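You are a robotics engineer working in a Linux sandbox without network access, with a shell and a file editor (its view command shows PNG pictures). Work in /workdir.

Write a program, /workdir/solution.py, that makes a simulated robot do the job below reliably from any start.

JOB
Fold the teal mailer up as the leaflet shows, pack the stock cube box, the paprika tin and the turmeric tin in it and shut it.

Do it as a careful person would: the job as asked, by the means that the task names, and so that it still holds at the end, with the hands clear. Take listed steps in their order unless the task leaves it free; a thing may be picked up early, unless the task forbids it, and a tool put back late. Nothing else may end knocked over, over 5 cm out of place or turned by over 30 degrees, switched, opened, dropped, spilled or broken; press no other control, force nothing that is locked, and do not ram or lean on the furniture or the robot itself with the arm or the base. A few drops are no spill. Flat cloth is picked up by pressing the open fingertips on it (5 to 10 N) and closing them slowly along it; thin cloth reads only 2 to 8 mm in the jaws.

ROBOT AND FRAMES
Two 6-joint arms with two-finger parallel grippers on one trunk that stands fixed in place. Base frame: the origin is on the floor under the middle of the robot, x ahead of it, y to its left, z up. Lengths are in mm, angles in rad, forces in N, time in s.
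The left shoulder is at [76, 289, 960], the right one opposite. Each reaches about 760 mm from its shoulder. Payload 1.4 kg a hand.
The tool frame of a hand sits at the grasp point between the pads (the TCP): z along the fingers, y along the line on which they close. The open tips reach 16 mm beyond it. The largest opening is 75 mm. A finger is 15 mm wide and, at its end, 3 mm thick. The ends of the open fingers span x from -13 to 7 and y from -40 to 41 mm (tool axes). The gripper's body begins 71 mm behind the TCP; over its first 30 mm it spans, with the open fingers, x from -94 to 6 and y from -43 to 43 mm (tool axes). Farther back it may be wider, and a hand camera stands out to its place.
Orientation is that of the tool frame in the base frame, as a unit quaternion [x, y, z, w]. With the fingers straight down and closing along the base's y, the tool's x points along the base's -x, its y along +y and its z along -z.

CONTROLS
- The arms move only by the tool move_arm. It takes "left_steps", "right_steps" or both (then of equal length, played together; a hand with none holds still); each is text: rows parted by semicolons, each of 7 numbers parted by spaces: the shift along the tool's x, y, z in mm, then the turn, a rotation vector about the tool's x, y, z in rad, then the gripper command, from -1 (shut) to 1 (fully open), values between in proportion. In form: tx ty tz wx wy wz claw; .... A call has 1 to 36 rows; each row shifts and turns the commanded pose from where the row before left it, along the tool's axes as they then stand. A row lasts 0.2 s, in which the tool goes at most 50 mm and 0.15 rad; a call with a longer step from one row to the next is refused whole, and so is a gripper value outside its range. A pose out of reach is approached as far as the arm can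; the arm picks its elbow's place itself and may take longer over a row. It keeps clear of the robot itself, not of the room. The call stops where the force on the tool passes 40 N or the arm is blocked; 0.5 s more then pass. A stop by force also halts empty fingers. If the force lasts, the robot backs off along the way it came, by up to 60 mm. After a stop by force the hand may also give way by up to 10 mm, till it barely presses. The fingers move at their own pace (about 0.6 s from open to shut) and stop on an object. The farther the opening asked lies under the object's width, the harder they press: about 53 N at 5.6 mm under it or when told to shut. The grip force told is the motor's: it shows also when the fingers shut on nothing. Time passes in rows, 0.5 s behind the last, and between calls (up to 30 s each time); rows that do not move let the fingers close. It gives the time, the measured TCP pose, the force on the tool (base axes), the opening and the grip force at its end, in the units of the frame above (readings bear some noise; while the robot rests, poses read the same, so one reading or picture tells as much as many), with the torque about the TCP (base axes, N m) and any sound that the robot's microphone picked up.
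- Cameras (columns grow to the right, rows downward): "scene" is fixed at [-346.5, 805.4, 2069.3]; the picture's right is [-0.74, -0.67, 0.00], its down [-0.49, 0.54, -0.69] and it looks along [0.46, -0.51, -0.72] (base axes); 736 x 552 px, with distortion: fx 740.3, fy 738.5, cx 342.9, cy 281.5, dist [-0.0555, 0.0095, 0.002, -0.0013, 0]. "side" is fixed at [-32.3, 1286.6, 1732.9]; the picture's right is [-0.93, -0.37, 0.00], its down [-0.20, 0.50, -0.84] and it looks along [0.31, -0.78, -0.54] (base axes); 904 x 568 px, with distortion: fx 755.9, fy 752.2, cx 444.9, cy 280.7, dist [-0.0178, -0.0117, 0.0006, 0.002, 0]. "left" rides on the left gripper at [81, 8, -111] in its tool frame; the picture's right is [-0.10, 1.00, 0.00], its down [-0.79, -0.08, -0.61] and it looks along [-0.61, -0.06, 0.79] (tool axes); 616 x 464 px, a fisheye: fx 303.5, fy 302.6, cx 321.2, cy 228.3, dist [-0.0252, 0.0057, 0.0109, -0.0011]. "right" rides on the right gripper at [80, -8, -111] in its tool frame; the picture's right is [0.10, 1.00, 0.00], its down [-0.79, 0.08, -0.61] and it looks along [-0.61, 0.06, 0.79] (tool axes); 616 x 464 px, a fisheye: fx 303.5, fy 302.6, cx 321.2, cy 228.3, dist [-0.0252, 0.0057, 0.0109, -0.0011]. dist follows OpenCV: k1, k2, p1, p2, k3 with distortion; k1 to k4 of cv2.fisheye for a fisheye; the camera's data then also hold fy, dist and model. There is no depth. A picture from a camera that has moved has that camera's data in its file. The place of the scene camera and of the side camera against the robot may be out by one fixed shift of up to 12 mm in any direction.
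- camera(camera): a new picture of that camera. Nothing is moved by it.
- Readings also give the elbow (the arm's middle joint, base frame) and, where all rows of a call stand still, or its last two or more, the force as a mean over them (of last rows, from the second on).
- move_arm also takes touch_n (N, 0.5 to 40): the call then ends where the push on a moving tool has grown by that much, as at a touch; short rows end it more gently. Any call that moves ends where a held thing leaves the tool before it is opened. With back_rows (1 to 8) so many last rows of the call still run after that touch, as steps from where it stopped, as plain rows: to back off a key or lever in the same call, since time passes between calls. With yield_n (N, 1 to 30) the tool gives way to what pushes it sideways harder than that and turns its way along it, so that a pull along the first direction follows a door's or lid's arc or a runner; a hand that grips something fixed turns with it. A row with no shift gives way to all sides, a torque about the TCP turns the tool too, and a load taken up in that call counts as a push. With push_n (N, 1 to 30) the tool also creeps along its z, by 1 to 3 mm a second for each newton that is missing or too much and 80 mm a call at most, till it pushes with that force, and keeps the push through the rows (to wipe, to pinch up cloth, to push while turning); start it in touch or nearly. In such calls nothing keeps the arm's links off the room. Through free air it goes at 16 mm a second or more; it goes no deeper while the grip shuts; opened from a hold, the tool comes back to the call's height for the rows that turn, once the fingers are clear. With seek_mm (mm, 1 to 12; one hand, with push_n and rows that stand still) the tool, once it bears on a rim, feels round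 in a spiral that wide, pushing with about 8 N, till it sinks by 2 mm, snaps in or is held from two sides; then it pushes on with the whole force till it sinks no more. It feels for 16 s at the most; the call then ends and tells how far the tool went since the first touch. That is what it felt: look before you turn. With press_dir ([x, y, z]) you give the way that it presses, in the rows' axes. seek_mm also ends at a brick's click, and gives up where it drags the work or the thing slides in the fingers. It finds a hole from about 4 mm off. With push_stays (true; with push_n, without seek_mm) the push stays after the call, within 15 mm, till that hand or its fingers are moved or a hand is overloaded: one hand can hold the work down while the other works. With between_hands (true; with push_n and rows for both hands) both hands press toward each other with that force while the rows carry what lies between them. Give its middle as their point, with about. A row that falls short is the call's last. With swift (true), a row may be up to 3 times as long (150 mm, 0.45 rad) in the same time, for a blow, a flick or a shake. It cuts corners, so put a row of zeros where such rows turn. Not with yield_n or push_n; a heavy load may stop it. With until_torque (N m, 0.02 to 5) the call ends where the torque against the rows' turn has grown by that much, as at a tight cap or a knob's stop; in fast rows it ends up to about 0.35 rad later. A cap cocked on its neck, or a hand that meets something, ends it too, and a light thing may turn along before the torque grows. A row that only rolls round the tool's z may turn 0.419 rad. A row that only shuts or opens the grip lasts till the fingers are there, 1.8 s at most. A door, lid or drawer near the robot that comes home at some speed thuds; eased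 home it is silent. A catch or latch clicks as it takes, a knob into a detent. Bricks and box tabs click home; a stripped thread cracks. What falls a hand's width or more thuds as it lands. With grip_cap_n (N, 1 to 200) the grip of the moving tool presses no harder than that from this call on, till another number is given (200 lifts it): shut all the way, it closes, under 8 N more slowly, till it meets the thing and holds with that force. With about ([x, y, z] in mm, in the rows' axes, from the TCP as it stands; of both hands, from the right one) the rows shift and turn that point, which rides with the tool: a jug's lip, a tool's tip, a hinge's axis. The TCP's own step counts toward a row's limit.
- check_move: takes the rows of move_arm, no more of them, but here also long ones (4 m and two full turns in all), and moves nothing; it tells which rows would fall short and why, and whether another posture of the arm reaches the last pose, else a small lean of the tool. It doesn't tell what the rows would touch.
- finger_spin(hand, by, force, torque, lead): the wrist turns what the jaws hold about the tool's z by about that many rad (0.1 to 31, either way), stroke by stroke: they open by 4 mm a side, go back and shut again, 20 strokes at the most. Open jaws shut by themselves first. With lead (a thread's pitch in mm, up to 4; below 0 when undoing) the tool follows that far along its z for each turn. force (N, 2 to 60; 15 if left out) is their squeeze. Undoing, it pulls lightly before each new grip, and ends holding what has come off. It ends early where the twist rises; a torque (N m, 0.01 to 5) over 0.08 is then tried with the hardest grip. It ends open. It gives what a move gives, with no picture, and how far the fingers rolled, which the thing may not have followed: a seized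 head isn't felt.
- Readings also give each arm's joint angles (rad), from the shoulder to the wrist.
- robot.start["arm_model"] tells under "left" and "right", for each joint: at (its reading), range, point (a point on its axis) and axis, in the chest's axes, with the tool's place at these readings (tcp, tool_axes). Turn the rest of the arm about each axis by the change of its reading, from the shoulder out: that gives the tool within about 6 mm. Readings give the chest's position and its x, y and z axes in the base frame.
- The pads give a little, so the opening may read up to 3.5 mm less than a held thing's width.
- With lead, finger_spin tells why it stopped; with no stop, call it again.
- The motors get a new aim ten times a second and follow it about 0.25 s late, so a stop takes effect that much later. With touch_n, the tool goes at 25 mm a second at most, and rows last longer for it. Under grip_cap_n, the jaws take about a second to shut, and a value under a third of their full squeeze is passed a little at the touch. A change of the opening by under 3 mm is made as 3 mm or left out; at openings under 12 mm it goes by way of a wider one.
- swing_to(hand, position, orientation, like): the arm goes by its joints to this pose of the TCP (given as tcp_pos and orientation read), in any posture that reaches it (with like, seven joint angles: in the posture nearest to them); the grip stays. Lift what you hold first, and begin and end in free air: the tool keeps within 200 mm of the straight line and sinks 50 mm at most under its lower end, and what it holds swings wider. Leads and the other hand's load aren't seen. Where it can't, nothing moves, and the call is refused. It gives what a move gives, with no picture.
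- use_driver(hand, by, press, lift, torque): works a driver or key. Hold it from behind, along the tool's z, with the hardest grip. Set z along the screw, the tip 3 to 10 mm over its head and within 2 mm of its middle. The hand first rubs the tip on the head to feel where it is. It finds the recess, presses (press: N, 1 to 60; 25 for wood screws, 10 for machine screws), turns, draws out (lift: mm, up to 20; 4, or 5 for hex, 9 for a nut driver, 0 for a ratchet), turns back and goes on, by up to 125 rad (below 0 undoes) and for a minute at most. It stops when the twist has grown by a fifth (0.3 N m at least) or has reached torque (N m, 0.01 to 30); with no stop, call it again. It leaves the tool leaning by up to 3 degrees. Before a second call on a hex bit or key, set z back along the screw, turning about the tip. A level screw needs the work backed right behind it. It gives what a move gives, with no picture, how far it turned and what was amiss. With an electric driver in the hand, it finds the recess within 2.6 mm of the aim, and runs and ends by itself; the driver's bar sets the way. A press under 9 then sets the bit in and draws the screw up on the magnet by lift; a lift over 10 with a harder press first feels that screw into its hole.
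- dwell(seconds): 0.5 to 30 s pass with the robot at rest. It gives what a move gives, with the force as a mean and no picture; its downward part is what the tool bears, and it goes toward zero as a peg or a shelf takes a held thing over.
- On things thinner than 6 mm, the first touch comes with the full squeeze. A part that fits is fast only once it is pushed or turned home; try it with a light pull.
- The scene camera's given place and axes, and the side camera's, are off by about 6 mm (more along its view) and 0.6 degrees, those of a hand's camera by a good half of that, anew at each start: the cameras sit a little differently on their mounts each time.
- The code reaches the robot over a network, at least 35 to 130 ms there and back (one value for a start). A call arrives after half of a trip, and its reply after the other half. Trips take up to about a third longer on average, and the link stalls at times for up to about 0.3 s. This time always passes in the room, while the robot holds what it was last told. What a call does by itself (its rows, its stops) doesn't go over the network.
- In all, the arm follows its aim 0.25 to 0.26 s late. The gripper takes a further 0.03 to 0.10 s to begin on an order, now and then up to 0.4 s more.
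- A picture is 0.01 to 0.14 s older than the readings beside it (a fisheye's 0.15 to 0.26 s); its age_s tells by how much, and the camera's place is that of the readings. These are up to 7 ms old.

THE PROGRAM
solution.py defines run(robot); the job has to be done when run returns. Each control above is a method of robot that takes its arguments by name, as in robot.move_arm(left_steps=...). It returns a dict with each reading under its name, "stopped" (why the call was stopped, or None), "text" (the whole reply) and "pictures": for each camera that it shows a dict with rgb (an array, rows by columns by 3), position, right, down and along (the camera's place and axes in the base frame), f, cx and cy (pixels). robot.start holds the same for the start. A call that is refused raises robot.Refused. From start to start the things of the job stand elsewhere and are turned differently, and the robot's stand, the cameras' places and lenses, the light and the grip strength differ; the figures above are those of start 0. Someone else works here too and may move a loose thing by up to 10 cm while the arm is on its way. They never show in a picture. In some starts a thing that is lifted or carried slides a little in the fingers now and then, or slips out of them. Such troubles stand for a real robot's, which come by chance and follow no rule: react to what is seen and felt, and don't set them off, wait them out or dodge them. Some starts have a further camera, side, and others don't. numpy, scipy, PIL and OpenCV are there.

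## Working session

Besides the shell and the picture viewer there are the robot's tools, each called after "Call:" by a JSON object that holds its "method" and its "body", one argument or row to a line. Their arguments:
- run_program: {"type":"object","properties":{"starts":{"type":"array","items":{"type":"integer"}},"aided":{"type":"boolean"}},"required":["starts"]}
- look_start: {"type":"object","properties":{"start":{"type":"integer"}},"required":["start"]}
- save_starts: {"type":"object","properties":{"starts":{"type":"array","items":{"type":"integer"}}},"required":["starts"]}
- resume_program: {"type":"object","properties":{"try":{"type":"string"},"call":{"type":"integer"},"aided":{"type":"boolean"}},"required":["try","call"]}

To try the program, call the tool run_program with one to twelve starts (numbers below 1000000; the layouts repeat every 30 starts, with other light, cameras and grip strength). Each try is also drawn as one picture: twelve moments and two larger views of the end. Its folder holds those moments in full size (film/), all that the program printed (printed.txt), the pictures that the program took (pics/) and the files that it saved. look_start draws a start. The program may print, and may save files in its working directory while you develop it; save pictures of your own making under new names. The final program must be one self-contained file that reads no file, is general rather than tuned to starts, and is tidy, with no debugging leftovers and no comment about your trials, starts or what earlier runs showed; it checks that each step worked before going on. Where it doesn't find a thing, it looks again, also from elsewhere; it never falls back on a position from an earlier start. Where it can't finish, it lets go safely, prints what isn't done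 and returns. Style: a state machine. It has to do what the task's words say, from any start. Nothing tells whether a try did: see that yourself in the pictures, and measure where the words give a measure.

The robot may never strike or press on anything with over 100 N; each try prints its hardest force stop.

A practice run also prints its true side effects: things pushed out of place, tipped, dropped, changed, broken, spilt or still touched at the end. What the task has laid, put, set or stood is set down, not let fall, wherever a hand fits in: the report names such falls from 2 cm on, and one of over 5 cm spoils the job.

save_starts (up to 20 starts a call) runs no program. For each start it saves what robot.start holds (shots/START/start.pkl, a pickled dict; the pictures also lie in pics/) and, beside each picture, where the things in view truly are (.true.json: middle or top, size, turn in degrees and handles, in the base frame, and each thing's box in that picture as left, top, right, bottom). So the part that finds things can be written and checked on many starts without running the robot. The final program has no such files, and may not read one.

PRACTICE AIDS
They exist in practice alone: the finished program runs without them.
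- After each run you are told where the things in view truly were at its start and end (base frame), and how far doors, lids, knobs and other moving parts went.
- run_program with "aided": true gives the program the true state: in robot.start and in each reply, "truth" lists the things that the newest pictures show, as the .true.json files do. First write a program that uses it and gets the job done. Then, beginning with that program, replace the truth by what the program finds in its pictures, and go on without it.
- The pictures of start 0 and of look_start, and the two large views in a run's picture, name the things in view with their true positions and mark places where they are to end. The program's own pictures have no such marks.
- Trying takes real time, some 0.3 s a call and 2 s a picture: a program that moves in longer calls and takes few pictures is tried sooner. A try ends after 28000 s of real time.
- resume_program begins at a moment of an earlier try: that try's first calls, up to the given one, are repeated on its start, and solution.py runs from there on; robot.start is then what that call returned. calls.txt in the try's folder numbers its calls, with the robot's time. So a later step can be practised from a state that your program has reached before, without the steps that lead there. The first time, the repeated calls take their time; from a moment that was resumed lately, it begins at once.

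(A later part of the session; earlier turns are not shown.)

```bash
cd /workdir && cat src/m_job.py src/z_dev.py x_dev.py off.py
```

```text
# ---------------------------------------------------------------- the job

class State(Enum):
    SURVEY, INSPECT, WORK, SHIFT, RECOVER, GIVE_UP, END = range(7)


class Job(Looker):
    """A state machine: look, do the leaflet's first step that is not done yet, and look again."""

    def __init__(self, robot):
        super().__init__(Body(robot))
        self.tries, self.shifts, self.mishaps = Counter(), Counter(), 0
        self.step, self.action = 'find the mailer and the goods', None
        self.better_place = self.trouble = None

    def leaflet(self):
        """The steps that are still to do, in their order."""
        a = self.mailer.angles

        def short(name, step, angle):
            return a[name] < angle - 3 * self.tries[step]
        if all(angle < 45 for name, angle in a.items() if 'ear' in name):
            if a['back'] < 12 and a['left wing'] < 10:
                yield 'lift the left wing', self.pinch_wing
            if a['back'] < 48:
                yield 'raise the back wall', self.raise_back
            if a['front'] < 16:
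                yield 'crease the front wall', partial(self.kink, 'front', 60)
            if short('back', 'set the back wall', 91 if a['front'] < 45 else 79):
                yield 'set the back wall', self.press_back
            if short('front', 'set the front wall', 91):
                yield 'set the front wall', self.press_front
        for hand, end in product(SIDE, ('back', 'front')):
            if hand not in self.latched and a[f'{hand} outer'] < 45 and short(f'{hand} {end} ear', f'turn the {hand} {end} ear in', 76):
                yield f'turn the {hand} {end} ear in', partial(self.turn_ear, hand, end)
        for hand in ('right', 'left'):
            if hand not in self.latched:
                if a[f'{hand} wing'] > 8:
                    yield f'flatten the {hand} wing', partial(self.twist, [hand], f'{hand} wing', -22)
                if a[f'{hand} outer'] < 6:
                    yield f'crease the {hand} side', partial(self.kink, f'{hand} outer', 27)
                yield f'roll the {hand} side in', partial(self.latch, hand)
        if a['lid'] < 35:
            if a['flap'] < 50:
                yield 'fold the flap', partial(self.twist, list(SIDE), 'flap', 118, -30)
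            for hand in ('right', 'left'):
                if short(f'{hand} wing', f'fold the {hand} wing', 94):
                    yield f'fold the {hand} wing', partial(self.crimp_wing, hand)
            for name in sorted(GOODS, key=lambda name: np.linalg.norm(self.goods[name].T[:3, 3] - self.body['right'].chain.shoulder)):
                if not self.packed(name):
                    yield f'pack the {name}', partial(self.pack, name)
        if a['lid'] < 64:
            yield 'tuck the flap in', self.tuck
        if a['lid'] < 86:
            yield 'press the lid shut', self.press_lid

    def latch(self, hand):
        if self.roll_side(hand):
            self.latched.add(hand)

    def on_survey(self):
        self.survey()
        return State.INSPECT

    def on_inspect(self):
        unseen = self.inspect()
        for name in unseen:
            if self.step == f'pack the {name}':
                self.search_goods([name])
        self.step, self.action = next(self.leaflet(), (None, None))
        return State.END if self.step is None else State.WORK if self.tries[self.step] < 5 else State.GIVE_UP

    def on_work(self):
        self.may_move = self.shifts[self.step] < 2 + self.tries[self.step]
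        self.tries[self.step] += 1
        try:
            self.action()
        except Misplaced as misplaced:
            self.tries[self.step] -= 1
            self.better_place = misplaced.args[0]
            return State.SHIFT
        return State.INSPECT

    def on_shift(self):
        self.shifts[self.step] += 1
        if self.mailer.angles['back'] > 45:
            self.carry_to(self.better_place)
            return State.INSPECT
        self.drag_to(self.better_place)
        flat = max(self.mailer.angles.values()) < 5
        return State.SURVEY if flat and np.linalg.norm((self.mailer.place - self.surveyed.place)[:2]) > 90 else State.INSPECT

    def on_recover(self):
        self.mishaps += 1
        if self.mishaps > 25:
            return State.GIVE_UP
        if self.mailer is not None:
            self.put_back()
            self.back_off()
        return State.INSPECT if self.room.board else State.SURVEY

    def on_give_up(self):
        with suppress(Trouble):
            self.park()
        print(f'Not done: {self.step}, and all that follows it. Last trouble: {self.trouble or "the step had no effect"}.')
        return State.END

    def run(self, state=State.SURVEY):
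        while state is not State.END:
            try:
                state = getattr(self, 'on_' + state.name.lower())()
            except (Trouble, self.body.robot.Refused) as trouble:
                self.note(f'TROUBLE {trouble}')
                self.trouble, state = trouble, State.RECOVER


# ---- development aids
import pickle, os, sys
np.set_printoptions(precision=1, suppress=True, linewidth=200)
SHORT={'front wall':'F','back wall':'B','left front ear':'eLF','right front ear':'eRF','left back ear':'eLB','right back ear':'eRB','left outer wall':'oL','right outer wall':'oR','left wall top':'tL','right wall top':'tR','left inner wall':'iL','right inner wall':'iR','lid':'lid','left lid wing':'wL','right lid wing':'wR','tuck flap':'flap'}
def truth(r):
    return {t['name'].replace('teal mailer ',''):t for t in r.get('truth') or []}
LAST={}
def tline(r):
    T=truth(r);m=T.get('teal mailer');s=''
    if m: s=f"M({m['centre'][0]:.0f},{m['centre'][1]:.0f},{m['centre'][2]:.0f},{m['yaw']+90:.0f},t{m['tilt']})"
    return s+' '+' '.join(f"{k}={T[n]['now']:.1f}" for n,k in SHORT.items() if n in T and abs(T[n]['now'])>=1.5)
class Counted:
    def __init__(s,robot,n=0): s._r=robot;s.n=n;s.start=robot.start;s.Refused=robot.Refused;s.last=robot.start
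    def __getattr__(s,k):
        f=getattr(s._r,k)
        def g(**a):
            s.n+=1;s.last=f(**a)
            if 'out of reach' in s.last['text']: print('SHORT',[l for l in s.last['text'].split(chr(10)) if 'out of reach' in l])
            LAST.update({n:t['now'] for n,t in truth(s.last).items() if 'now' in t});return s.last
        return g
TN={'front':'front wall','back':'back wall','lid':'lid','flap':'tuck flap'}
for h_ in SIDE: TN.update({f'{h_} front ear':f'{h_} front ear',f'{h_} back ear':f'{h_} back ear',f'{h_} outer':f'{h_} outer wall',f'{h_} top':f'{h_} wall top',f'{h_} inner':f'{h_} inner wall',f'{h_} wing':f'{h_} lid wing'})
def true_mailer(r,m):
    T=truth(r);A=dict(m.angles)
    for n,t in TN.items():
        if t in T: A[n]=T[t]['now']
        elif t in LAST: A[n]=LAST[t]
    if 'teal mailer' not in T: return Mailer(m.place,A)
    c=T['teal mailer'];pl=vec(*c['centre'][:2],(c['yaw']+180)%180-90);z=Mailer((0,0,0),A);P=[(0,0)];Q=[c['centre'][:2]]
    for n,t in TN.items():
        if t in T and n not in('lid','flap') and 'wing' not in n and all(TN[q] in T for q in TN if q in (PANELS[n][0],)):
            o=PANELS[n][1][:3,3].copy()
            if 'ear' in n: o[0]=np.sign(o[0])*89
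            P.append(carry(z.fold(n),o)[:2]);Q.append(T[t]['pivot'][:2])
    P,Q=np.array(P),np.array(Q)
    x=least_squares(lambda x:np.r_[(P@rz(x[2])[:2,:2].T+x[:2]-Q).ravel(),x[2]-pl[2]],pl,loss='soft_l1').x
    return Mailer(x,A)
def mline(m): return f'({m.place[0]:.1f},{m.place[1]:.1f},{m.place[2]:.1f}) '+' '.join(f"{SHORT[TN[n]]}={a:.0f}" for n,a in m.angles.items() if abs(a)>.5)
def draw(moments,out,body=None):
    from PIL import Image,ImageDraw
    views=[np.array([[0,-1,0],[-1,0,0],[0,0,1.]]),np.array([[0,-1,0],[0,0,-1],[-1,0,0.]]),np.array([[-1,0,0],[0,0,-1],[0,1,0.]])]
    S=.62;W,H=400,290;im=Image.new('RGB',(W*3,H*len(moments)),'white');d=ImageDraw.Draw(im)
    for i,(m,steps) in enumerate(moments):
        for j,V in enumerate(views):
            c=m.frame[:3,3]+(0,0,130 if j else 0);f=lambda P:((np.asarray(P)-c)@V.T)*S+(W*j+W/2,H*i+H/2+(30 if j else 0),0);polys=[]
            for n,(_,_,o) in PANELS.items(): polys.append((f(carry(m.fold(n),np.c_[o,o[:,0]*0+1.5])),(90,200,190)))
            for h,s in steps.items():
                col=(255,150,150) if h=='left' else (150,150,255);F=FINGER+(0,s.width/2,0)
                for X in(F,F*(1,-1,1),PALM,CAMERA):
                    P=f(carry(s.T,X));polys.append((P[ConvexHull(P[:,:2],qhull_options='QJ').vertices],col))
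                ch=Chain(SIDE[h]);B=f(balls(ch,ch.solve(s.T)[None],np.array([s.width]))[0])
                for p,r in zip(B[-11:],RADII[-11:]*S): d.ellipse([p[0]-r,p[1]-r,p[0]+r,p[1]+r],outline=col)
            for P,col in sorted(polys,key=lambda t:t[0][:,2].mean()): d.polygon([tuple(p[:2]) for p in P],fill=col,outline='black')
    im.save(out)
import re,time,gzip
def pack_view(v):
    d={k:getattr(v,k) for k in('focal','centre','dist','fisheye','pose','name')};d['png']=cv2.imencode('.png',v.rgb)[1];d['hidden']=cv2.imencode('.png',np.uint8(v.hidden))[1];return d
class Dev(Job):
    aided=True;stop_at=None;record=True
    def __init__(s,robot):
        Job.__init__(s,robot);s.aided=bool(robot.start.get('truth'));s.log=open('log.txt','a',1);s.old={};s.n=0;s.t0=time.time();s.seen=[]
    def note(s,tag):
        t=tline(s.body.robot.last).split();old=s.old;new={}
        for w in t:
            k=w.split('=')[0] if '=' in w else 'M';new[k]=w if k=='M' else f"{k}={float(w.split('=')[1]):.0f}"
        s.old={**old,**new};line=' '.join([tag,*[v for k,v in new.items() if old.get(k)!=v],*s.body.sounds])
        print(' ',re.sub(r' +',' ',re.sub(r'(\d)\.( |\])',r'\1\2',line)).replace('[ ','[').replace('-0 ','0 ').replace(',741,',',').replace(',t0)',')'),file=s.log);s.body.sounds.clear()
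    def view(s,c):
        v=Job.view(s,c);s.seen.append(s.body.robot.last.get('truth'));s.seen=s.seen[-4:];return v
    def true_state(s,n):
        T={}
        for t in s.seen[-n:]: T.update({x['name']:x for x in t or []})
        return true_mailer({'truth':list(T.values())},s.mailer),T
    gauge=np.eye(4);limit=2200
    def gauged(s,m):
        F=s.gauge@m.frame;return Mailer((*F[:2,3],heading_of(F[:3,0])),m.angles)
    def search_goods(s,names):
        if s.room.board is None: s.regauge()
        Job.search_goods(s,names)
    def regauge(s):
        if s.aided: s.gauge=s.mailer.frame@inverse(s.true_state(2)[0].frame)
    def survey(s):
        first=s.room.board is None;Job.survey(s)
        if not first: s.regauge()
    def keep(s,views,kind,m=None):
        t,T=s.true_state(len(views));t=s.gauged(t) if 'teal mailer' in T else t
        if s.record: pickle.dump(dict(views=[pack_view(v) for v in views],kind=kind,step=s.step,guess=(s.mailer.place,s.mailer.angles),seen=(s.last_seen.place,s.last_seen.angles),true=(t.place,t.angles),T=T,gauge=s.gauge,latched=set(s.latched),goods={k:v.T for k,v in s.goods.items()}),open(f'rec_{s.body.robot.n:04d}.pkl','wb'))
        return t
    def judge(s,views):
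        t=s.keep(views,'inspect');m=Job.judge(s,views);x,y=state_of(m),state_of(t);e=x-y
        s.note('SEEN '+mline(m)+(f' ERR({e[0]:.0f},{e[1]:.0f},{e[2]:.0f}) '+' '.join(f"{SHORT[TN[n]]}:{a:.0f}/{b:.0f}" for n,a,b in zip(NAMES[1:],x[3:],y[3:]) if abs(a-b)>4) if s.aided else ''))
        return m
    def compare(s,views):
        try: Job.compare(s,views)
        except Moved: s.keep(views,'confirm');raise
    def on_recover(s):
        r=Job.on_recover(s);return State.GIVE_UP if s.mishaps>7 else r
    def on_inspect(s):
        r=Job.on_inspect(s);s.save(f'{s.body.robot.n:04d}')
        print(f'== {s.step} [{s.body.robot.n}] t{s.body.reading.get("time_s",0):.0f} real{time.time()-s.t0:.0f}',file=s.log)
        return State.END if s.tries[s.step]>=4 or s.body.reading['time_s']>s.limit or s.stop_at and s.step and re.search(s.stop_at,s.step) else r
    KEEP='gauge fixed goods board taken_at tries shifts mishaps latched step'.split()
    def save(s,name):
        pickle.dump(dict(n=s.body.robot.n,arms={h:{k:v for k,v in a.__dict__.items() if k!='chain'} for h,a in s.body.arms.items()},place=s.mailer.place,angles=s.mailer.angles,
            room=(s.room.edge,s.room.far),last=dict(LAST),keep={k:getattr(s,k) for k in s.KEEP if k not in('goods','board')},goods={k:v.T for k,v in s.goods.items()},board=s.room.board.T),open(f'ck_{name}.pkl','wb'))
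    def report(s):
        print(dict((k,v) for k,v in s.tries.items() if v>1),'shifts',sum(s.shifts.values()),'mishaps',s.mishaps,'end at',s.step,mline(s.mailer) if s.mailer else '')
def resume(robot,path,cls=None):
    d=pickle.load(open('/workdir/runs/'+path,'rb'));robot=Counted(robot,d['n'])
    if 'left_tcp_pos' not in robot.start: robot.start=robot.dwell(seconds=0.5)
    robot.start.setdefault('pictures',{});j=(cls or Dev)(robot);j.__dict__.update(d['keep']);LAST.update(d['last'])
    for h in SIDE: j.body[h].__dict__.update(d['arms'][h])
    j.mailer=j.last_seen=j.surveyed=Mailer(d['place'],d['angles']);j.room.edge,j.room.far=d['room'];j.goods.update({k:GOODS[k].at(T) for k,T in d['goods'].items()});j.room.board=BOARD.at(d['board'])
    return j
exec(open('/workdir/lib.py').read());exec(open('/workdir/src/z_dev.py').read());exec(open('/workdir/lay.py').read())
import time
st=pickle.load(open('/workdir/shots/11/start.pkl','rb'))
class R_: start=st
class Planned(Exception): pass
class Off(Packer):
    quiet=False
    def note(s,t):
        if not s.quiet: print('  ',t,flush=True)
    def arrive(s,g): raise Planned
    def make_room(s,*a): raise Planned
def offline(place,angles={},far=700,edge=250,cls=None):
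    b=Body(R_);b.robot=None;j=(cls or Off)(b);j.mailer=Mailer(place).bent(angles);j.room.board=BOARD.at(pose(p=(500,-500,746)));j.room.far=far;j.room.edge=edge
    for h in SIDE: b[h].aim=b[h].chain.solve(pose(DOWN,(270,450*SIDE[h],950)));b[h].width=0
    return j
def attempt(j,op):
    try: op(j)
    except Planned: return 'ok'
    except Misplaced as e: return e.args[0]
    except Trouble as e: return str(e)
KINDS=[f'{h}:{n}' for h in 'lr' for n in 'joint trunk easel table card things edge'.split()]+['arms','berth']
def worst(room,M,below=9):
    g=room.margins(list(M));return ' '.join(f'{n}={v:.0f}@{i}' for n,v,i in zip(KINDS,g.min(0),g.argmin(0)) if v<below)
def ways_of(j,op):
    got=[]
    def grab(ways,*a,**k): got.extend(ways);raise Planned
    j.plan=grab;attempt(j,op);del j.plan;return got
def tune(op,angles,place,loose=(80,150,40),options=None,start={},wide=1.5,far=700,edge=250,tries=8,tag=''):
    j=offline(place,angles,far,edge);m=j.mailer
    for k,(build,free) in enumerate(ways_of(j,op)):
        if options and k not in options: continue
        f={n:(start.get(n,a),b*wide) for n,(a,b) in free.items()};f.update({n:(a,max(b,1e-3)) for n,a,b in zip(('x','y','yaw'),place,loose)})
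        made=lambda p:build(m.moved([p['x'],p['y'],p['yaw']]),p);t=time.time()
        c,g,p=j.room.best(made,f,tries=tries,enough=1.0);j.moments=list(made(p))
        print(f'{tag} way{k} cost {c:.1f} m{g:.1f} {time.time()-t:.0f}s',' '.join(f'{n}={v:.0f}' for n,v in p.items()),'|',worst(j.room,j.moments),flush=True)
    return j
def show(j,idx,out='/tmp/plan.png'): draw([j.moments[i] for i in idx],out)
WALLS={'front':89,'back':89,'left wing':22,**{f'{h} {e} ear':-30 for h in SIDE for e in('front','back')}};EARS={**WALLS,**{f'{h} {e} ear':86 for h in SIDE for e in('front','back')}}
def rolled(h): return {h+' outer':90,h+' top':80,h+' inner':100,h+' front ear':90,h+' back ear':90}
TRAY={'front':90,'back':90,**rolled('left'),**rolled('right')};HALF={**EARS,'front':90,'back':90,**rolled('right')}
OPEN={**TRAY,'flap':68,'left wing':103,'right wing':103,'lid':0}
OPS={'pinch':(lambda j:j.pinch_wing(),{}),'back':(lambda j:j.raise_back(),{'left wing':18}),
 'kinkF':(lambda j:j.kink('front',60),{'back':63,'left wing':18}),'setB':(lambda j:j.press_back(),{'back':63,'left wing':18,'front':30}),'front':(lambda j:j.press_front(),{'back':93,'left wing':20,'front':30,'left back ear':-30,'right back ear':-30}),
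 'eLB':(lambda j:j.turn_ear('left','back'),WALLS),'eLF':(lambda j:j.turn_ear('left','front'),{**WALLS,'left back ear':86}),
 'eRB':(lambda j:j.turn_ear('right','back'),{**WALLS,'left back ear':86,'left front ear':86}),'eRF':(lambda j:j.turn_ear('right','front'),{**EARS,'right front ear':0}),
 'kinkR':(lambda j:j.kink('right outer',27),EARS),'rollR':(lambda j:j.roll_side('right'),{**EARS,'right outer':10}),
 'flatten':(lambda j:j.twist(['left'],'left wing',-22),HALF),
 'kinkL':(lambda j:j.kink('left outer',27),{**HALF,'left wing':-2}),'rollL':(lambda j:j.roll_side('left'),{**HALF,'left wing':-2,'left outer':10}),
 'flap':(lambda j:j.twist(['left','right'],'flap',118,-30),TRAY),'wingR':(lambda j:j.crimp_wing('right'),{**TRAY,'flap':68,'lid':-10}),
 'wingL':(lambda j:j.crimp_wing('left'),{**TRAY,'flap':68,'lid':0,'right wing':103}),'tuck':(lambda j:j.tuck(),OPEN),'lid':(lambda j:j.press_lid(),{**OPEN,'lid':75,'flap':99})}
def furnished(s,safe_edge=True):
    place,g,edge=layout(s);j=offline(place,{},0,edge);j.room.far=max(j.mailer.cloud[:,0].max()+10,650)
    if safe_edge: j.room.edge=round(j.mailer.cloud[:,0].min()+10)
    yaw=g[BOX]['yaw']+90;j.room.board=BOARD.at(pose(rz(yaw),(*g['paprika tin']['centre'][:2],746)))
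    j.goods.update({k:GOODS[k].at(pose(rz(yaw),g[k]['centre'])) for k in GOODS})
    return j
class Seq(Off):
    def note(s,t): s.log.append(t)
def sequence(s,names=None):
    j=furnished(s);j.__class__=Seq;out=[f'L{s} e{j.room.edge} f{j.room.far:.0f} {np.round(j.mailer.place)}'];t0=time.time()
    for n in names or OPS:
        op,A=OPS[n];j.mailer=Mailer(j.mailer.place).bent(A);j.may_move=True
        for k in range(3):
            j.log=[];r=attempt(j,op);c=j.log[0].split()[1:3]
            if isinstance(r,str):
                out.append(f'{n}:{float(c[0]):.0f}'+('' if float(c[0])<9 else '('+worst(j.room,j.moments,2)+')')+('' if r=='ok' else '!'));break
            j.log=[];rr=attempt(j,lambda j:(j.drag_to if not A or n=='back' else j.carry_to)(r))
            if rr=='ok': j.mailer=Mailer(j.moments[-1][0].place).bent(A)
            out.append(f'[{n}:{float(c[0]):.0f}>{np.round(j.mailer.place).astype(int)}'.replace('  ',' ')+f' c{float(j.log[-1].split()[1]):.0f}'+'*'*(len(j.log)-1)+('' if rr=='ok' else '!')+']');j.may_move=k<1
    print(' '.join(out),f'{time.time()-t0:.0f}s',flush=True)
```

```bash
cd /workdir && cat src/e_model.py src/f_room.py
```

```text
# ---------------------------------------------------------------- the mailer

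def mirror(points):
    return [(u, -v) for u, v in points[::-1]]


def cut_panels():
    """Name: parent, hinge and outline of each panel in the flat blank (u to the lid, v to the left)."""
    panels = {}

    def add(name, parent, origin, heading, outline):
        panels[name] = (parent, pose(rz(heading), (*origin, 1.5)), np.array(outline, float))

    for name, parent, u, half in (
            ('floor', None, 0, [(-59, 98.2), (59, 98.2)]),
            ('front', 'floor', -59, [(-107, 3), (-110, 7), (-117, 10), (-117, 95), (-59, 95)]),
            ('back', 'floor', 59, [(59, 95), (117, 95)]),
            ('lid', 'back', 117, [(117, 88), (231.5, 88)]),
            ('flap', 'lid', 231.5, [(231.5, 83), (265, 83), (277, 77), (283, 63)])):
        add(name, parent, (u, 0), 180 * (u < 0), half + mirror(half))
    ear = [(64, 95), (64, 148), (66, 150), (99, 150), (112, 127), (114.5, 95)]
    for name, parent, v, outline in (
            ('front ear', 'front', 95, [(-u, v) for u, v in ear[::-1]]),
            ('back ear', 'back', 95, ear),
            ('outer', 'floor', 98.2, [(-60, 98.2), (-60, 156.3), (60, 156.3), (60, 98.2)]),
            ('top', 'outer', 156.3, [(-57, 156.3), (-56, 163.2), (56, 163.2), (57, 156.3)]),
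            ('inner', 'top', 163.2, [(-56, 163.2), (-53, 219), (53, 219), (56, 163.2)]),
            ('wing', 'lid', 87, [(121, 87), (125, 101), (135, 114), (150, 126), (167, 136), (207, 136), (224, 87)])):
        for hand, s in SIDE.items():
            add(f'{hand} {name}', parent if parent in panels else f'{hand} {parent}', (0, s * v), 90 * s,
                outline if s > 0 else mirror(outline))
    return panels


PANELS = cut_panels()


@lru_cache(4096)
def creased(name, angle):
    """How a panel is moved against its parent when their crease is folded by an angle."""
    hinge = PANELS[name][1]
    return hinge @ pose(ry(-angle)) @ inverse(hinge)


def rim(outline, spacing):
    """Points round an outline, with the direction of the edge at each."""
    points, along = [], []
    for a, b in zip(outline, np.roll(outline, -1, 0)):
        count = int(np.ceil(np.linalg.norm(b - a) / spacing))
        points += list(a + np.arange(count)[:, None] / count * (b - a))
        along += [unit(b - a)] * count
    return np.array(points), np.array(along)


def cover(outline, height):
    """Points on an outline and spread over its inside."""
    low, high = outline.min(0), outline.max(0)
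    grid = [(u, v) for u in np.arange(low[0] + 9, high[0], 13) for v in np.arange(low[1] + 9, high[1], 13)
            if cv2.pointPolygonTest(outline.astype(np.float32), (float(u), float(v)), True) > 4]
    points = np.vstack([rim(outline, 6)[0], np.reshape(grid, (-1, 2))])
    return np.c_[points, np.full(len(points), height)]


COVERS = {name: cover(panel[2], 1.5) for name, panel in PANELS.items()}


class Mailer:
    """Where the mailer is (x, y, yaw in degrees) and how far each panel is folded."""

    def __init__(self, place, angles=None, yielding=(), raised=np.eye(4)):
        self.place, self.yielding, self.raised = vec(*place), yielding, raised
        self.angles = dict(angles or dict.fromkeys(PANELS, 0.0))
        self.frame = frame_of(self.place) @ raised
        self.folds, self.variants, self.berth = {None: self.frame}, {}, None

    def variant(self, place, changes, yielding, raised):
        key = (tuple(place), tuple(changes.items()), yielding, raised.tobytes())
        if key not in self.variants:
            self.variants[key] = Mailer(place, {**self.angles, **changes}, yielding, raised)
        return self.variants[key]

    def bent(self, changes, yielding=()):
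        """The same mailer with other angles; yielding panels are ones that a finger may push aside."""
        return self.variant(self.place, changes, yielding, self.raised)

    def moved(self, place, lift=0.0):
        return self.variant(place, {}, self.yielding, pose(p=(0, 0, lift)))

    def tipped(self, name, angle):
        """The same mailer tipped up about a crease of its floor, with the panel beyond it left on the table."""
        hinge = PANELS[name][1]
        return self.variant(self.place, {name: angle}, ('flap',), hinge @ pose(ry(angle)) @ inverse(hinge))

    def fold(self, name):
        """The pose that takes a panel from the flat blank to where it is in the room."""
        if name not in self.folds:
            self.folds[name] = self.fold(PANELS[name][0]) @ creased(name, self.angles[name])
        return self.folds[name]

    def spot(self, name, u, v, w=0.0):
        """A point of a panel: w is 0 on its outer face and 3 on its inner face."""
        return carry(self.fold(name), (u, v, w))

    def inward(self, name):
        return self.fold(name)[:3, 2]

    def way(self, u, v, w):
        return self.frame[:3, :3] @ vec(u, v, w)

    def holds(self, point):
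        u, v, w = carry(inverse(self.frame), point)
        return abs(u) < 52 and abs(v) < 85 and w < 55

    @cached_property
    def cloud(self):
        return np.vstack([carry(self.fold(name), COVERS[name]) for name in PANELS if name not in self.yielding])

    @cached_property
    def tall(self):
        return self.cloud[::3][self.cloud[::3, 2] > TABLE + 45]


# ---------------------------------------------------------------- keeping clear

def block(xs, ys, zs):
    return list(product(xs, ys, zs))


def faces(corners):
    return np.unique(ConvexHull(corners).equations.round(4), axis=0)


FINGERTIP = np.array(block((-5, 6), (0, 3), (16,)), float)
FINGER = np.vstack([FINGERTIP, block((-33, 6), (0, 10), (-21,)), block((-75, 6), (0, 26), (-62,)), block((-75, 6), (0, 26), (-71,))])
WEDGE = 37.0
PALM = np.array(block((-94, -60, -27, 6), (-43, 0, 43), (-56, -101)), float)
CAMERA = np.array(block((74, 102), (-20, 0, 20), (-95, -138)) + block((0,), (-8, 8), (-117, -130)), float)
SOLIDS = [faces(FINGER), faces(PALM), faces(CAMERA)]
FINGER_SKIN = np.vstack([FINGER[k:k + 4] + t * (FINGER[k + 4:k + 8] - FINGER[k:k + 4]) for k in (0, 4) for t in (0.25, 0.5, 0.75, 1)])
FINGER_BALLS = np.array([(4, 1, 18, 5), (5, 10, -21, 5), (-33, 10, -17, 5), (-4, 27, -62, 5),
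                         (-62, 17, -47, 6), (-93, 18, -58, 5)], float)
HAND_BALLS = np.array([(x, s * y, z, r) for s in (-1, 1) for x, y, z, r in
                       ((1, 38, -80, 4), (-93, 32, -79, 7), (-40, 42, -89, 6), (-22, 12, -86, 26), (-66, 12, -86, 26))]
                      + [(90, 0, -126, 18), (86, 0, -102, 9), (48, 0, -123, 9), (17, 0, -124, 8),
                         (-45, 0, -122, 32), (-45, 0, -157, 32)], float)
WRIST_BALLS = np.array([(17, 7, 1538, 41), (-46, 1, 1541, 36), (13, 0, 1482, 47)], float)
FOREARM_BALLS = np.array([(15, -6, 1467, 44), (31, -3, 1422, 28), (28, 0, 1390, 30), (28, 0, 1360, 31),
                          (33, -10, 1310, 34), (38, -30, 1266, 40)], float)
UPPER_BALLS = np.array([(80, 0, 960, 48), (78, 0, 1011, 48), (80, 4, 1075, 48), (86, 4, 1132, 47), (75, 28, 1237, 88)], float)
RADII = np.concatenate([b[:, 3] for b in (UPPER_BALLS, FINGER_BALLS, FINGER_BALLS, HAND_BALLS, WRIST_BALLS, FOREARM_BALLS)])
TRUNK_FRONT, TRUNK_HIGH = 161.0, 867.0
CLEARANCE = vec(2, 16, 14, 16, 18, 18, 14, 8)
EXCUSED, REGAINED = vec(0.5, 0.5, 0.5, 0.1, 0.05, 0.05, 0.5, 0.5), vec(30, 30, 30, 40, 50, 50, 30, 30)


def on_hand(T, width, finger, body):
    """Points of both fingers and of the hand's body, for a stack of poses and openings."""
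    local = np.vstack([finger, finger * (1, -1, 1), body])
    side = np.r_[np.ones(len(finger)), -np.ones(len(finger)), np.zeros(len(body))]
    return carry(T, local) + (width[:, None] * side / 2)[..., None] * T[:, None, :3, 1]


def balls(chain, q, width):
    """Centres of the balls that stand for an arm and its hand, for a stack of joint angles and openings."""
    moved = chain.links(q)
    upper, wrist, forearm = (carry(moved[link], (part[:, :3] + (0, 300, 0)) * (1, chain.side, 1))
                             for link, part in ((1, UPPER_BALLS), (3, WRIST_BALLS), (2, FOREARM_BALLS)))
    return np.concatenate([upper, on_hand(moved[5] @ chain.tool, width, FINGER_BALLS[:, :3], HAND_BALLS[:, :3]), wrist, forearm], 1)


def distances(a, b):
    squares = (a * a).sum(-1)[..., None] + (b * b).sum(-1)[..., None, :] - 2 * a @ b.swapaxes(-1, -2)
    return np.sqrt(np.maximum(squares, 0))


def gap_between(a, b):
    return (distances(a, b) - RADII[:, None] - RADII).min((-1, -2))


def gap_to_points(T, width, points, ease):
    """The hand's distance from points; near the fingertips, which are meant to touch, it counts as more."""
    P = T[:3, :3].T @ (points - T[:3, 3]).T
    P = P[:, (np.abs(P[1]) < 85) & (np.abs(P[0]) < 125) & (P[2] < 40) & (P[2] > -165)]
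    if not P.size:
        return 25.0
    Q = np.array([P[0], np.abs(P[1]) - width / 2, P[2]])
    gaps = [(F[:, :3] @ X + F[:, 3:]).max(0) for X, F in zip((Q, P, P), SOLIDS)]
    gaps[0] += np.maximum(0, ease * (1 - np.sqrt(Q[0] ** 2 + Q[1] ** 2 + (Q[2] - TIP[2]) ** 2) / 32))
    return min(g.min() for g in gaps)


def outside(a, b):
    """Signed distance from a square corner, given the distances from its two sides."""
    return np.hypot(np.maximum(a, 0), np.maximum(b, 0)) + np.minimum(np.maximum(a, b), 0)


def gap_to_trunk(centres):
    """An arm's distance from the trunk, from the mast on it, and from its own upper arm."""
    x, y, z = np.moveaxis(centres, -1, 0)
    trunk = (np.minimum(outside(x - TRUNK_FRONT, z - TRUNK_HIGH) - 4, np.hypot(x + 25, y) - 30) - RADII).min(-1)
    own = distances(centres[..., :5, :], centres[..., 5:33, :]) - RADII[:5, None] - RADII[5:33]
    return np.minimum(trunk, own.min((-1, -2)) - 5)


def gap_to_limits(q):
    """An arm's margin from its joints' limits and from its full stretch, in mm. Passing them counts fourfold."""
    bend = q[..., 2] - 0.24
    gap = np.minimum(120 * leeway(q), 64.5 * bend * np.where(bend > 0, bend, 2) - 3)
    return np.minimum(gap, 4 * gap)


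def strangeness(x):
    """The misfit of a value that lies x spreads from the usual."""
    return x * np.sqrt(0.25 + x * x / 4)


class Blocked(Trouble):
    """A hand finds no way to a place."""


class Thing:
    """An upright prism: the pose of its middle, its half sizes, and a radius by which its outline is rounded out."""

    def __init__(self, T, half, radius=0.0):
        self.T, self.half, self.radius = T, vec(*half), radius

    def at(self, T):
        return Thing(T, self.half, self.radius)

    def gap_in_plan(self, points):
        d = np.abs((points[..., :2] - self.T[:2, 3]) @ self.T[:2, :2]) - self.half[:2]
        return outside(d[..., 0], d[..., 1]) - self.radius

    def gap(self, points):
        return outside(self.gap_in_plan(points), np.abs(points[..., 2] - self.T[2, 3]) - self.half[2])


class Room:
    """What the arms have to keep clear of: the leaflet beyond far, the table from its edge on, and the things on it."""

    def __init__(self, body):
        self.body = body
        self.edge, self.far = 0.0, 900.0
        self.board, self.goods, self.in_hand = None, {}, None

    @property
    def things(self):
        return [thing for name, thing in (('board', self.board), *self.goods.items()) if thing and name != self.in_hand]

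    def gaps(self, hand, T, q, width, mailers, ease):
        """For a stack of poses the margins in mm (joint limits, trunk, leaflet, table, mailer, things), and the arm's balls."""
        centres = balls(self.body[hand].chain, q, width)
        card = [min(gap_to_points(T[k], width[k], m.cloud, ease) - 1.5, (distances(centres[k, -11:], m.tall) - RADII[-11:, None]).min(initial=25))
                for k, m in enumerate(mailers)]
        skin = on_hand(T, width, np.vstack([FINGERTIP, FINGER_SKIN]), np.vstack([PALM, CAMERA]))
        things = np.min([thing.gap(skin).min(1) for thing in self.things] + [np.full(len(T), 25.0)], 0)
        leaflet = (self.far + 0.4 * (centres[..., 2] - TABLE) - centres[..., 0] - RADII).min(1) + 5
        table = on_hand(T, width, FINGER[4:], np.vstack([PALM, CAMERA]))[..., 2].min(1) - TABLE - 3
        return np.c_[gap_to_limits(q), gap_to_trunk(centres), leaflet, table, card, things], centres

    def ordered(self, hand, steps):
        """The arm's balls at the poses that are commanded for steps, which is what the robot's own guard goes by."""
        arm = self.body[hand]
        q = arm.joints_for(np.array([step.T for step in steps]), False)
        q = q + arm.chain.torques(q, np.array([step.push for step in steps])) * (1 / STIFFNESS + FLEX)
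        return balls(arm.chain, q, np.array([step.width for step in steps]))

    def standing(self, hand):
        """The balls of an arm at rest: where it is, and where it is commanded to be."""
        arm = self.body[hand]
        return balls(arm.chain, np.array([arm.aim, arm.chain.solve(arm.sent)]), np.full(2, arm.width))

    def berth(self, mailer):
        """How well the mailer lies: on the table, and clear of the leaflet and of the board."""
        if mailer.berth is None:
            points = mailer.bent({}).cloud[::2]
            low = points[points[:, 2] < TABLE + 45]
            mailer.berth = min(mailer.place[0] - self.edge - 20, self.far + 8 - points[:, 0].max(),
                               mailer.place[1] - self.board.T[1, 3] - 60, self.board.gap_in_plan(low).min() - 8)
        return mailer.berth

    def margins(self, moments):
        """A row of margins for each moment, which is a mailer and the steps that one hand or both are at."""
        out, both, arms = np.full((len(moments), 16), 25.0), [len(steps) == 2 for _, steps in moments], []
        for column, hand in zip((0, 7), SIDE):
            rows = [k for k, (_, steps) in enumerate(moments) if hand in steps]
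            if rows:
                steps = [moments[k][1][hand] for k in rows]
                T, width = np.array([step.T for step in steps]), np.array([step.width for step in steps])
                gaps, centres = self.gaps(hand, T, self.body[hand].joints_for(T, False), width, [moments[k][0] for k in rows], 20.0)
                orders, tips = self.ordered(hand, steps), carry(T, TIP)
                gaps[:, 1] = np.minimum(gaps[:, 1], gap_to_trunk(orders))
                pressing = (np.array([step.push[2] for step in steps]) < -4) & (tips[:, 2] < TABLE + 15)
                out[rows, column:column + 7] = np.c_[gaps, np.where(pressing, tips[:, 0] - self.edge - 4, 25)]
                arms.append(np.array([centres, orders])[:, np.take(both, rows)])
        if any(both):
            out[both, 14] = gap_between(*arms).min(0) - 8
        out[:, 15] = [self.berth(mailer) for mailer, _ in moments]
        return out

    def best(self, build, free, first=None, tries=4, enough=5.0):
        """Choose free values, given as (usual, spread), so that the moments built from them keep clear.
        Gives a cost, the hands' least margin and the values."""
        (usual, spread), rng = np.array(list(free.values()), float).T, np.random.default_rng(0)

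        def tried(x):
            margins = self.margins(list(build(dict(zip(free, usual + spread * x)))))
            tight = np.maximum(0, 14 - margins.ravel()) / 7
            misfit = np.r_[strangeness(x), tight * (0.25 + 0.5 * tight) * (4 / (3 + len(margins))) ** 0.5]
            return misfit @ misfit, margins[:, :-1].min(), x, misfit

        def descend(x):
            now, damping, stalls = tried(x), 0.3, 0
            while now[0] > 0.3 and stalls < 2:
                before, _, x, misfit = now
                steps = rng.choice((-0.08, 0.08), len(x))
                slopes = np.array([tried(x + dx)[3] - misfit for dx in np.diag(steps)]) / steps[:, None]
                for _ in range(4):
                    trial = tried(x - capped(np.linalg.solve(slopes @ slopes.T + damping * np.eye(len(x)), slopes @ misfit), 1.5))
                    if trial[0] < before:
                        now, damping = trial, damping / 2.5
                        break
                    damping = min(5 * damping, 100)
                stalls += now[0] > 0.96 * before
            return now
        found = descend(([(first or {}).get(key, value[0]) for key, value in free.items()] - usual) / spread)
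        for _ in range(tries - 1):
            if found[0] > enough:
                found = min(found, descend(0.6 * found[2] + 0.7 * rng.normal(size=len(free))), key=lambda end: end[0])
        return found[0], found[1], dict(zip(free, usual + spread * found[2]))

    def route(self, hand, goal, width, mailer, load=0.0):
        """Poses by which a hand, with a load of some radius, gets to a goal by its joints: trees grow from both ends till they meet."""
        arm, other, rng = self.body[hand], self.standing(OTHER[hand]), np.random.default_rng(0)
        ends = np.array([arm.aim, arm.joints_for(goal)])
        sag = [end - arm.joints_for(arm.true_pose(end, np.zeros(6)), False) for end in ends]

        def placed(q):
            return arm.true_pose(q, np.zeros(6))

        def margins(q):
            T, found = arm.stand(arm.errors) @ arm.chain.forward(q + arm.errors[:6] - np.mean(sag, 0))[0], []
            for opening in {round(width / 4) * 4, round(arm.width / 4) * 4}:
                gaps, centres = self.gaps(hand, T, q, np.full(len(q), opening), [mailer] * len(q), 0.0)
                if load:
                    gaps[:, 4] = np.minimum(gaps[:, 4], distances(T[:, :3, 3], mailer.cloud).min(1) - load)
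                    gaps[:, 5] = np.min([gaps[:, 5]] + [thing.gap(T[:, :3, 3]) - load for thing in self.things], 0)
                found.append(np.c_[gaps, gap_between(centres[:, None], other) - 6])
            return np.min(found, 0)
        at_ends = margins(ends) - 2

        def reach(a, b):
            count = 1 + int(np.abs(b - a).max() / 0.05)
            for first in range(0, count, 12):
                q = a + (b - a) * np.arange(first + 1, min(first + 12, count) + 1)[:, None] / count
                eased = [least + REGAINED * np.maximum(0, np.abs(q - end).max(1)[:, None] - EXCUSED) for end, least in zip(ends, at_ends)]
                blocked = (margins(q) < np.minimum(CLEARANCE, np.minimum(*eased))).any(1)
                if blocked.any():
                    return (first + blocked.argmax()) / count
            return 1.0
        trees, path = ([[ends[0]]], [[ends[1]]]), list(ends) if reach(*ends) == 1 else None
        for attempt in range(0 if path else 900):
            k = attempt % 2
            branch = trees[k][int(len(trees[k]) * rng.random() ** 0.6)]
            T = placed(branch[-1])
            R = between(T[:3, :3], placed(ends[1 - k])[:3, :3], rng.uniform(-0.5, 0.6))
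            q = arm.joints_for(pose(R, T[:3, 3] + rng.normal(size=3) * 70 + (0, 40 * SIDE[hand], 40)))
            if len(branch) == 1 and attempt % 6 < 4:
                q = arm.joints_for(pose(T[:3, :3], T[:3, 3] + rng.normal(size=3) * 15 + rng.random(2) @ [-90 * T[:3, 2], (0, 0, 90)]))
            q = branch[-1] + reach(branch[-1], q) * (q - branch[-1])
            if np.abs(q - branch[-1]).max() > 0.08:
                trees[k].append(branch + [q])
                near = min(trees[1 - k], key=lambda way: np.linalg.norm(way[-1] - q))
                if reach(q, near[-1]) == 1:
                    path = (branch + [q] + near[::-1])[::1 - 2 * k]
                    break
        if path is None:
            raise Blocked(f'no clear way for the {hand} hand')
        vias, i = [], 0
        while i < len(path) - 1:
            i = next(n for n in range(len(path) - 1, i, -1) if n == i + 1 or reach(path[i], path[n]) == 1)
            vias.append(placed(path[i]))
        return vias[:-1] + [goal]
```

```bash
cd /workdir && ls runs | tail -32 | tr '\n' ' '; echo; for d in $(ls -d runs/0[89]*); do awk -v d=$d '/^==/{if(on)print d, out; on=($0~/set the back/); out=$6" "} on&&/let go|held|TROUBLE|SEEN/{s=$0; gsub(/ERR.*/,"",s); gsub(/ (e[LR][FB]|w[LR]|o[LR]|flap)=[-0-9]*/,"",s); out=out"|"s} END{if(on)print d,out}' $d/log.txt 2>/dev/null; done | grep -E "let go|held|TROUBLE" | cut -c6-200
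```

```text
082_start11 083_start0 083_start11 084_start11 085_start0 085_start13 085_start14 085_start20 085_start26 085_start4 086_start26 087_start26 088_start32 088_start34 088_start37 088_start39 088_start43 088_start44 088_start46 088_start50 088_start52 088_start56 089_start11 090_start11 090_start4 091_start46 092_start52 093_start52 094_start52 095_start52 096_start37 096_start46 
088_start32 [227] |  let go M(358,125,-10) B=137 lid=-5|  held M(357,125,-10) B=155|  SEEN (345.8,125.4,-2.8) F=25 B=93 tL=1 tR=-1 iL=1 iR=3 
088_start37 [160] |  let go B=138 lid=-6|  held|  SEEN (416.5,31.9,19.3) F=27 B=94 lid=-1 tL=1 tR=1 iL=1 iR=1 
088_start43 [223] |  let go M(341,169,-12) B=138 lid=-5|  held|  SEEN (359.5,187.2,-11.0) F=30 B=79 lid=1 tL=4 tR=-2 iL=-2 iR=4 
088_start43 [249] |  TROUBLE the mailer cannot be moved|  SEEN (360.6,187.4,-11.3) F=29 B=80 tL=4 tR=-3 iL=-2 iR=4 
088_start43 [255] |  TROUBLE the mailer cannot be moved|  SEEN (360.2,186.6,-11.3) F=29 B=80 tL=4 tR=-2 iL=-2 iR=5 
088_start43 [261] |  TROUBLE the mailer cannot be moved|  SEEN (358.7,187.8,-11.0) F=30 B=80 tL=4 tR=-3 iL=-4 iR=4 
088_start43 [267] |  let go M(355,184,-12) B=137 lid=-3|  held M(343,186,-10) B=156|  SEEN (355.8,183.5,-13.4) F=29 B=94 tL=3 tR=-4 iL=-2 iR=4 
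088_start52 [213] |  TROUBLE right hand out of reach, approached as far as the arm can: row 8 (row 8: the arm would meet the other arm; short by 14.0 mm and 0.0 rad) M(365,74,-19) B=137 lid=-7|  
088_start52 [256] |  let go M(417,81,0) B=138 lid=-9|  held M(417,82,0)|  SEEN (399.2,78.0,7.2) F=28 B=93 iR=1 
088_start56 [198] |  let go B=138 lid=-7|  held M(419,41,-12)|  SEEN (401.7,51.5,-3.8) F=30 B=94 tL=2 tR=2 iL=3 iR=1 
096_start37 [142] |  let go B=138 lid=-6|  held M(383,13,46) B=83|  SEEN (402.3,40.1,38.3) F=24 B=73 lid=1 tL=2 tR=1 iL=1 iR=1 
096_start37 [192] |  let go M(425,53,17) B=138 lid=-6|  held B=84|  SEEN (376.1,48.8,50.0) F=24 B=64 lid=6 tL=2 tR=1 iR=1 
096_start37 [241] |  let go B=139 lid=-7|  held|  SEEN (375.6,47.3,31.0) F=23 B=83 tL=4 tR=1 iL=-1 iR=1 
```

```bash
cd /workdir && cat src/c_arm.py
```

```text
# ---------------------------------------------------------------- arms

ERROR_SIZE = np.r_[np.radians([1.0, 1.5, 1.5, 3, 3, 5]), [4, 4, 4], np.radians([0.5, 0.5, 0.5]),
                   np.radians([0.01, 0.1, 0.2, 0.4, 0.4, 0.1]), np.radians([0.08] * 6)]


class Trouble(Exception):
    """A step did not work out."""


class Arm:
    """One arm with its calibration. Poses are true poses; joint angles are the motors' readings."""

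    def __init__(self, hand, reading):
        self.hand = hand
        self.chain = Chain(SIDE[hand])
        self.errors = np.zeros(len(ERROR_SIZE))
        self.mount = MOUNTS[hand]
        self.note(reading)
        self.rebase()
        self.claw = float(np.clip(self.width / 37.5 - 1, -1, 1))

    def note(self, reading):
        self.read = pose(Rotation.from_quat(reading[self.hand + '_orientation']).as_matrix(),
                         reading[self.hand + '_tcp_pos'])
        self.q = np.delete(reading[self.hand + '_joint angles'], 2)
        self.width = reading[self.hand + '_gripper_width']
        self.force = vec(*reading[self.hand + '_ft_force'])

    def rebase(self):
        """Take the place where the arm stands for its command."""
        self.sent, self.aim = self.read, self.q.copy()
        self.lead, self.push, self.torque = np.zeros(6), np.zeros(4), np.zeros(6)

    def strain(self):
        """On which side of its play each joint lies, from -1 to 1."""
        return np.clip((self.chain.solve(self.sent) - self.q - self.torque / STIFFNESS) / (0.5 * FRICTION), -1, 1)

    def stand(self, errors):
        return pose(p=self.chain.shoulder) @ nudge(errors[6:12]) @ pose(p=-self.chain.shoulder)

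    def true_pose(self, q, strain, errors=None, load=None):
        e = self.errors if errors is None else errors
        load = self.chain.load(q) if load is None else load
        return self.stand(e) @ self.chain.forward(q + e[:6] + e[12:18] * load + e[18:] * strain)[0]

    def joints_for(self, T, sag=True):
        e = self.errors
        q = self.chain.solve(inverse(self.stand(e)) @ T) - e[:6]
        return q - e[12:18] * self.chain.load(q) if sag else q

    @property
    def now(self):
        return self.true_pose(self.q - FLEX * self.torque, self.strain())

    @property
    def meant(self):
        return self.true_pose(self.aim, np.zeros(6))

    def order(self, q, push):
        """The pose to command so that the joints come to q while the fingertips push with a force."""
        self.lead = np.clip(self.lead + (q - self.aim) / np.radians(0.12), -1, 1)
        self.aim, self.push = q, push
        self.torque = self.chain.torques(q, push)
        return self.chain.forward(q + (FRICTION - self.errors[18:]) * self.lead + self.torque * (1 / STIFFNESS + FLEX))[0]


class Step:
    """A waypoint: a tool pose, the force that the fingertips exert there, and the opening in mm."""

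    def __init__(self, T, push=(0, 0, 0), width=None, offset=0.0, speed=None):
        self.T, self.push, self.width, self.speed = T, vec(*push, offset), width, speed

    def changed(self, shift=0.0, force=0.0):
        return Step(pose(self.T[:3, :3], self.T[:3, 3] + shift), self.push[:3] + force, self.width, self.push[3], self.speed)

    def towards(self, other, t):
        push = self.push + t * (other.push - self.push)
        return Step(blend(self.T, other.T, t), push[:3], self.width + t * (other.width - self.width), push[3], other.speed)

    def tip(self, T=None):
        return carry(self.T if T is None else T, TIP + (0, self.push[3], 0))


class Body:
    """Both arms, moved along paths of true poses."""

    def __init__(self, robot):
        self.robot = robot
        self.reading = robot.start
        self.arms = {hand: Arm(hand, robot.start) for hand in SIDE}
        self.sounds, self.clicks = [], 0

    def __getitem__(self, hand):
        return self.arms[hand]

    def hear(self, reading):
        self.reading = reading
        for arm in self.arms.values():
            arm.note(reading)
        heard = [line for line in reading['text'].split('\n') if 'heard' in line]
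        self.sounds += heard
        self.clicks += ' '.join(heard).count('click')

    def dwell(self, seconds):
        self.hear(self.robot.dwell(seconds=seconds))

    def play(self, rows, **options):
        """Play rows of (joints, push, claw) for one hand or both. Something slipping from the fingers does not end them."""
        orders = [{hand: (arm.order(*rows[hand][i][:2]), rows[hand][i][2]) if hand in rows else (arm.sent, arm.claw)
                   for hand, arm in self.arms.items()} for i in range(len(next(iter(rows.values()))))]
        slips = 0
        while orders:
            text, left_after = {hand: [] for hand in SIDE}, []
            while len(left_after) < 36 and (not left_after or left_after[-1]):
                rest = left_after[-1] if left_after else orders
                gaps = [apart(self[hand].sent, T) for hand, (T, _) in rest[0].items()]
                parts = int(max(max(mm / 48, rad / 0.145) for mm, rad in gaps)) + 1
                for hand, (T, claw) in rest[0].items():
                    arm, T = self[hand], blend(self[hand].sent, T, 1 / parts)
                    D = inverse(arm.sent) @ T
                    text[hand].append(' '.join(f'{v:.5f}' for v in (*D[:3, 3], *rotvec(D[:3, :3]), claw)))
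                    arm.sent, arm.claw = T, claw
                left_after.append(rest[parts == 1:])
            self.hear(self.robot.move_arm(**{hand + '_steps': ';'.join(text[hand]) for hand in SIDE}, **options))
            short = [line for line in self.reading['text'].split('\n') if 'out of reach' in line]
            stop = short[0] if short else self.reading['stopped']
            slipped = re.search(r'row (\d+).*left the tool', stop or '')
            if slipped and slips < 5:
                slips, orders = slips + 1, ([orders] + left_after)[int(slipped[1]) - 1]
                for arm in self.arms.values():
                    arm.sent = arm.read
            elif stop:
                for arm in self.arms.values():
                    arm.rebase()
                raise Trouble(stop)
            else:
                orders = left_after[-1]

    def move(self, paths, speed=90, spin=0.6, by_joints=False, **options):
        """Take hands through lists of waypoints, in step with each other."""
        paths = {hand: [s if isinstance(s, Step) else Step(s) for s in (p if isinstance(p, list) else [p])]
                 for hand, p in paths.items()}
        rows = {hand: [] for hand in paths}
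        last = {hand: (self[hand].meant, self[hand].aim, self[hand].push, self[hand].claw) for hand in paths}
        for i in range(max(map(len, paths.values()))):
            goals = {hand: path[min(i, len(path) - 1)] for hand, path in paths.items()}
            count = 1
            for hand, goal in goals.items():
                mm, rad = apart(last[hand][0], goal.T)
                newton = np.linalg.norm((goal.push - last[hand][2])[:3])
                pace = goal.speed or speed
                count = max(count, int(np.ceil(max((mm + newton) / pace, rad / spin, newton / 15) / 0.2)) + 3 * by_joints)
            for hand, goal in goals.items():
                T, q, push, claw = last[hand]
                end = self[hand].joints_for(goal.T)
                shut = claw if goal.width is None else float(np.clip(goal.width / 37.5 - 1, -1, 1))
                for t in np.arange(1, count + 1) / count:
                    joints = q + (end - q) * t * t * (3 - 2 * t) if by_joints else self[hand].joints_for(blend(T, goal.T, t))
                    if leeway(joints) < min(0.0, leeway(q)):
                        raise Trouble(f'the {hand} hand cannot reach {np.round(goal.T[:3, 3])}')
                    rows[hand].append((joints, push + (goal.push - push) * t, claw + (shut - claw) * t))
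                last[hand] = (goal.T, end, goal.push, shut)
        self.play(rows, **options)

    def look(self, camera):
        view = View(self.robot.camera(camera=camera)['pictures'][camera])
        view.name = camera
        if camera in SIDE:
            arm = self[camera]
            view.q, view.strain, view.width = arm.q.copy(), arm.strain(), arm.width
            view.pose = arm.now @ arm.mount
        return view
```

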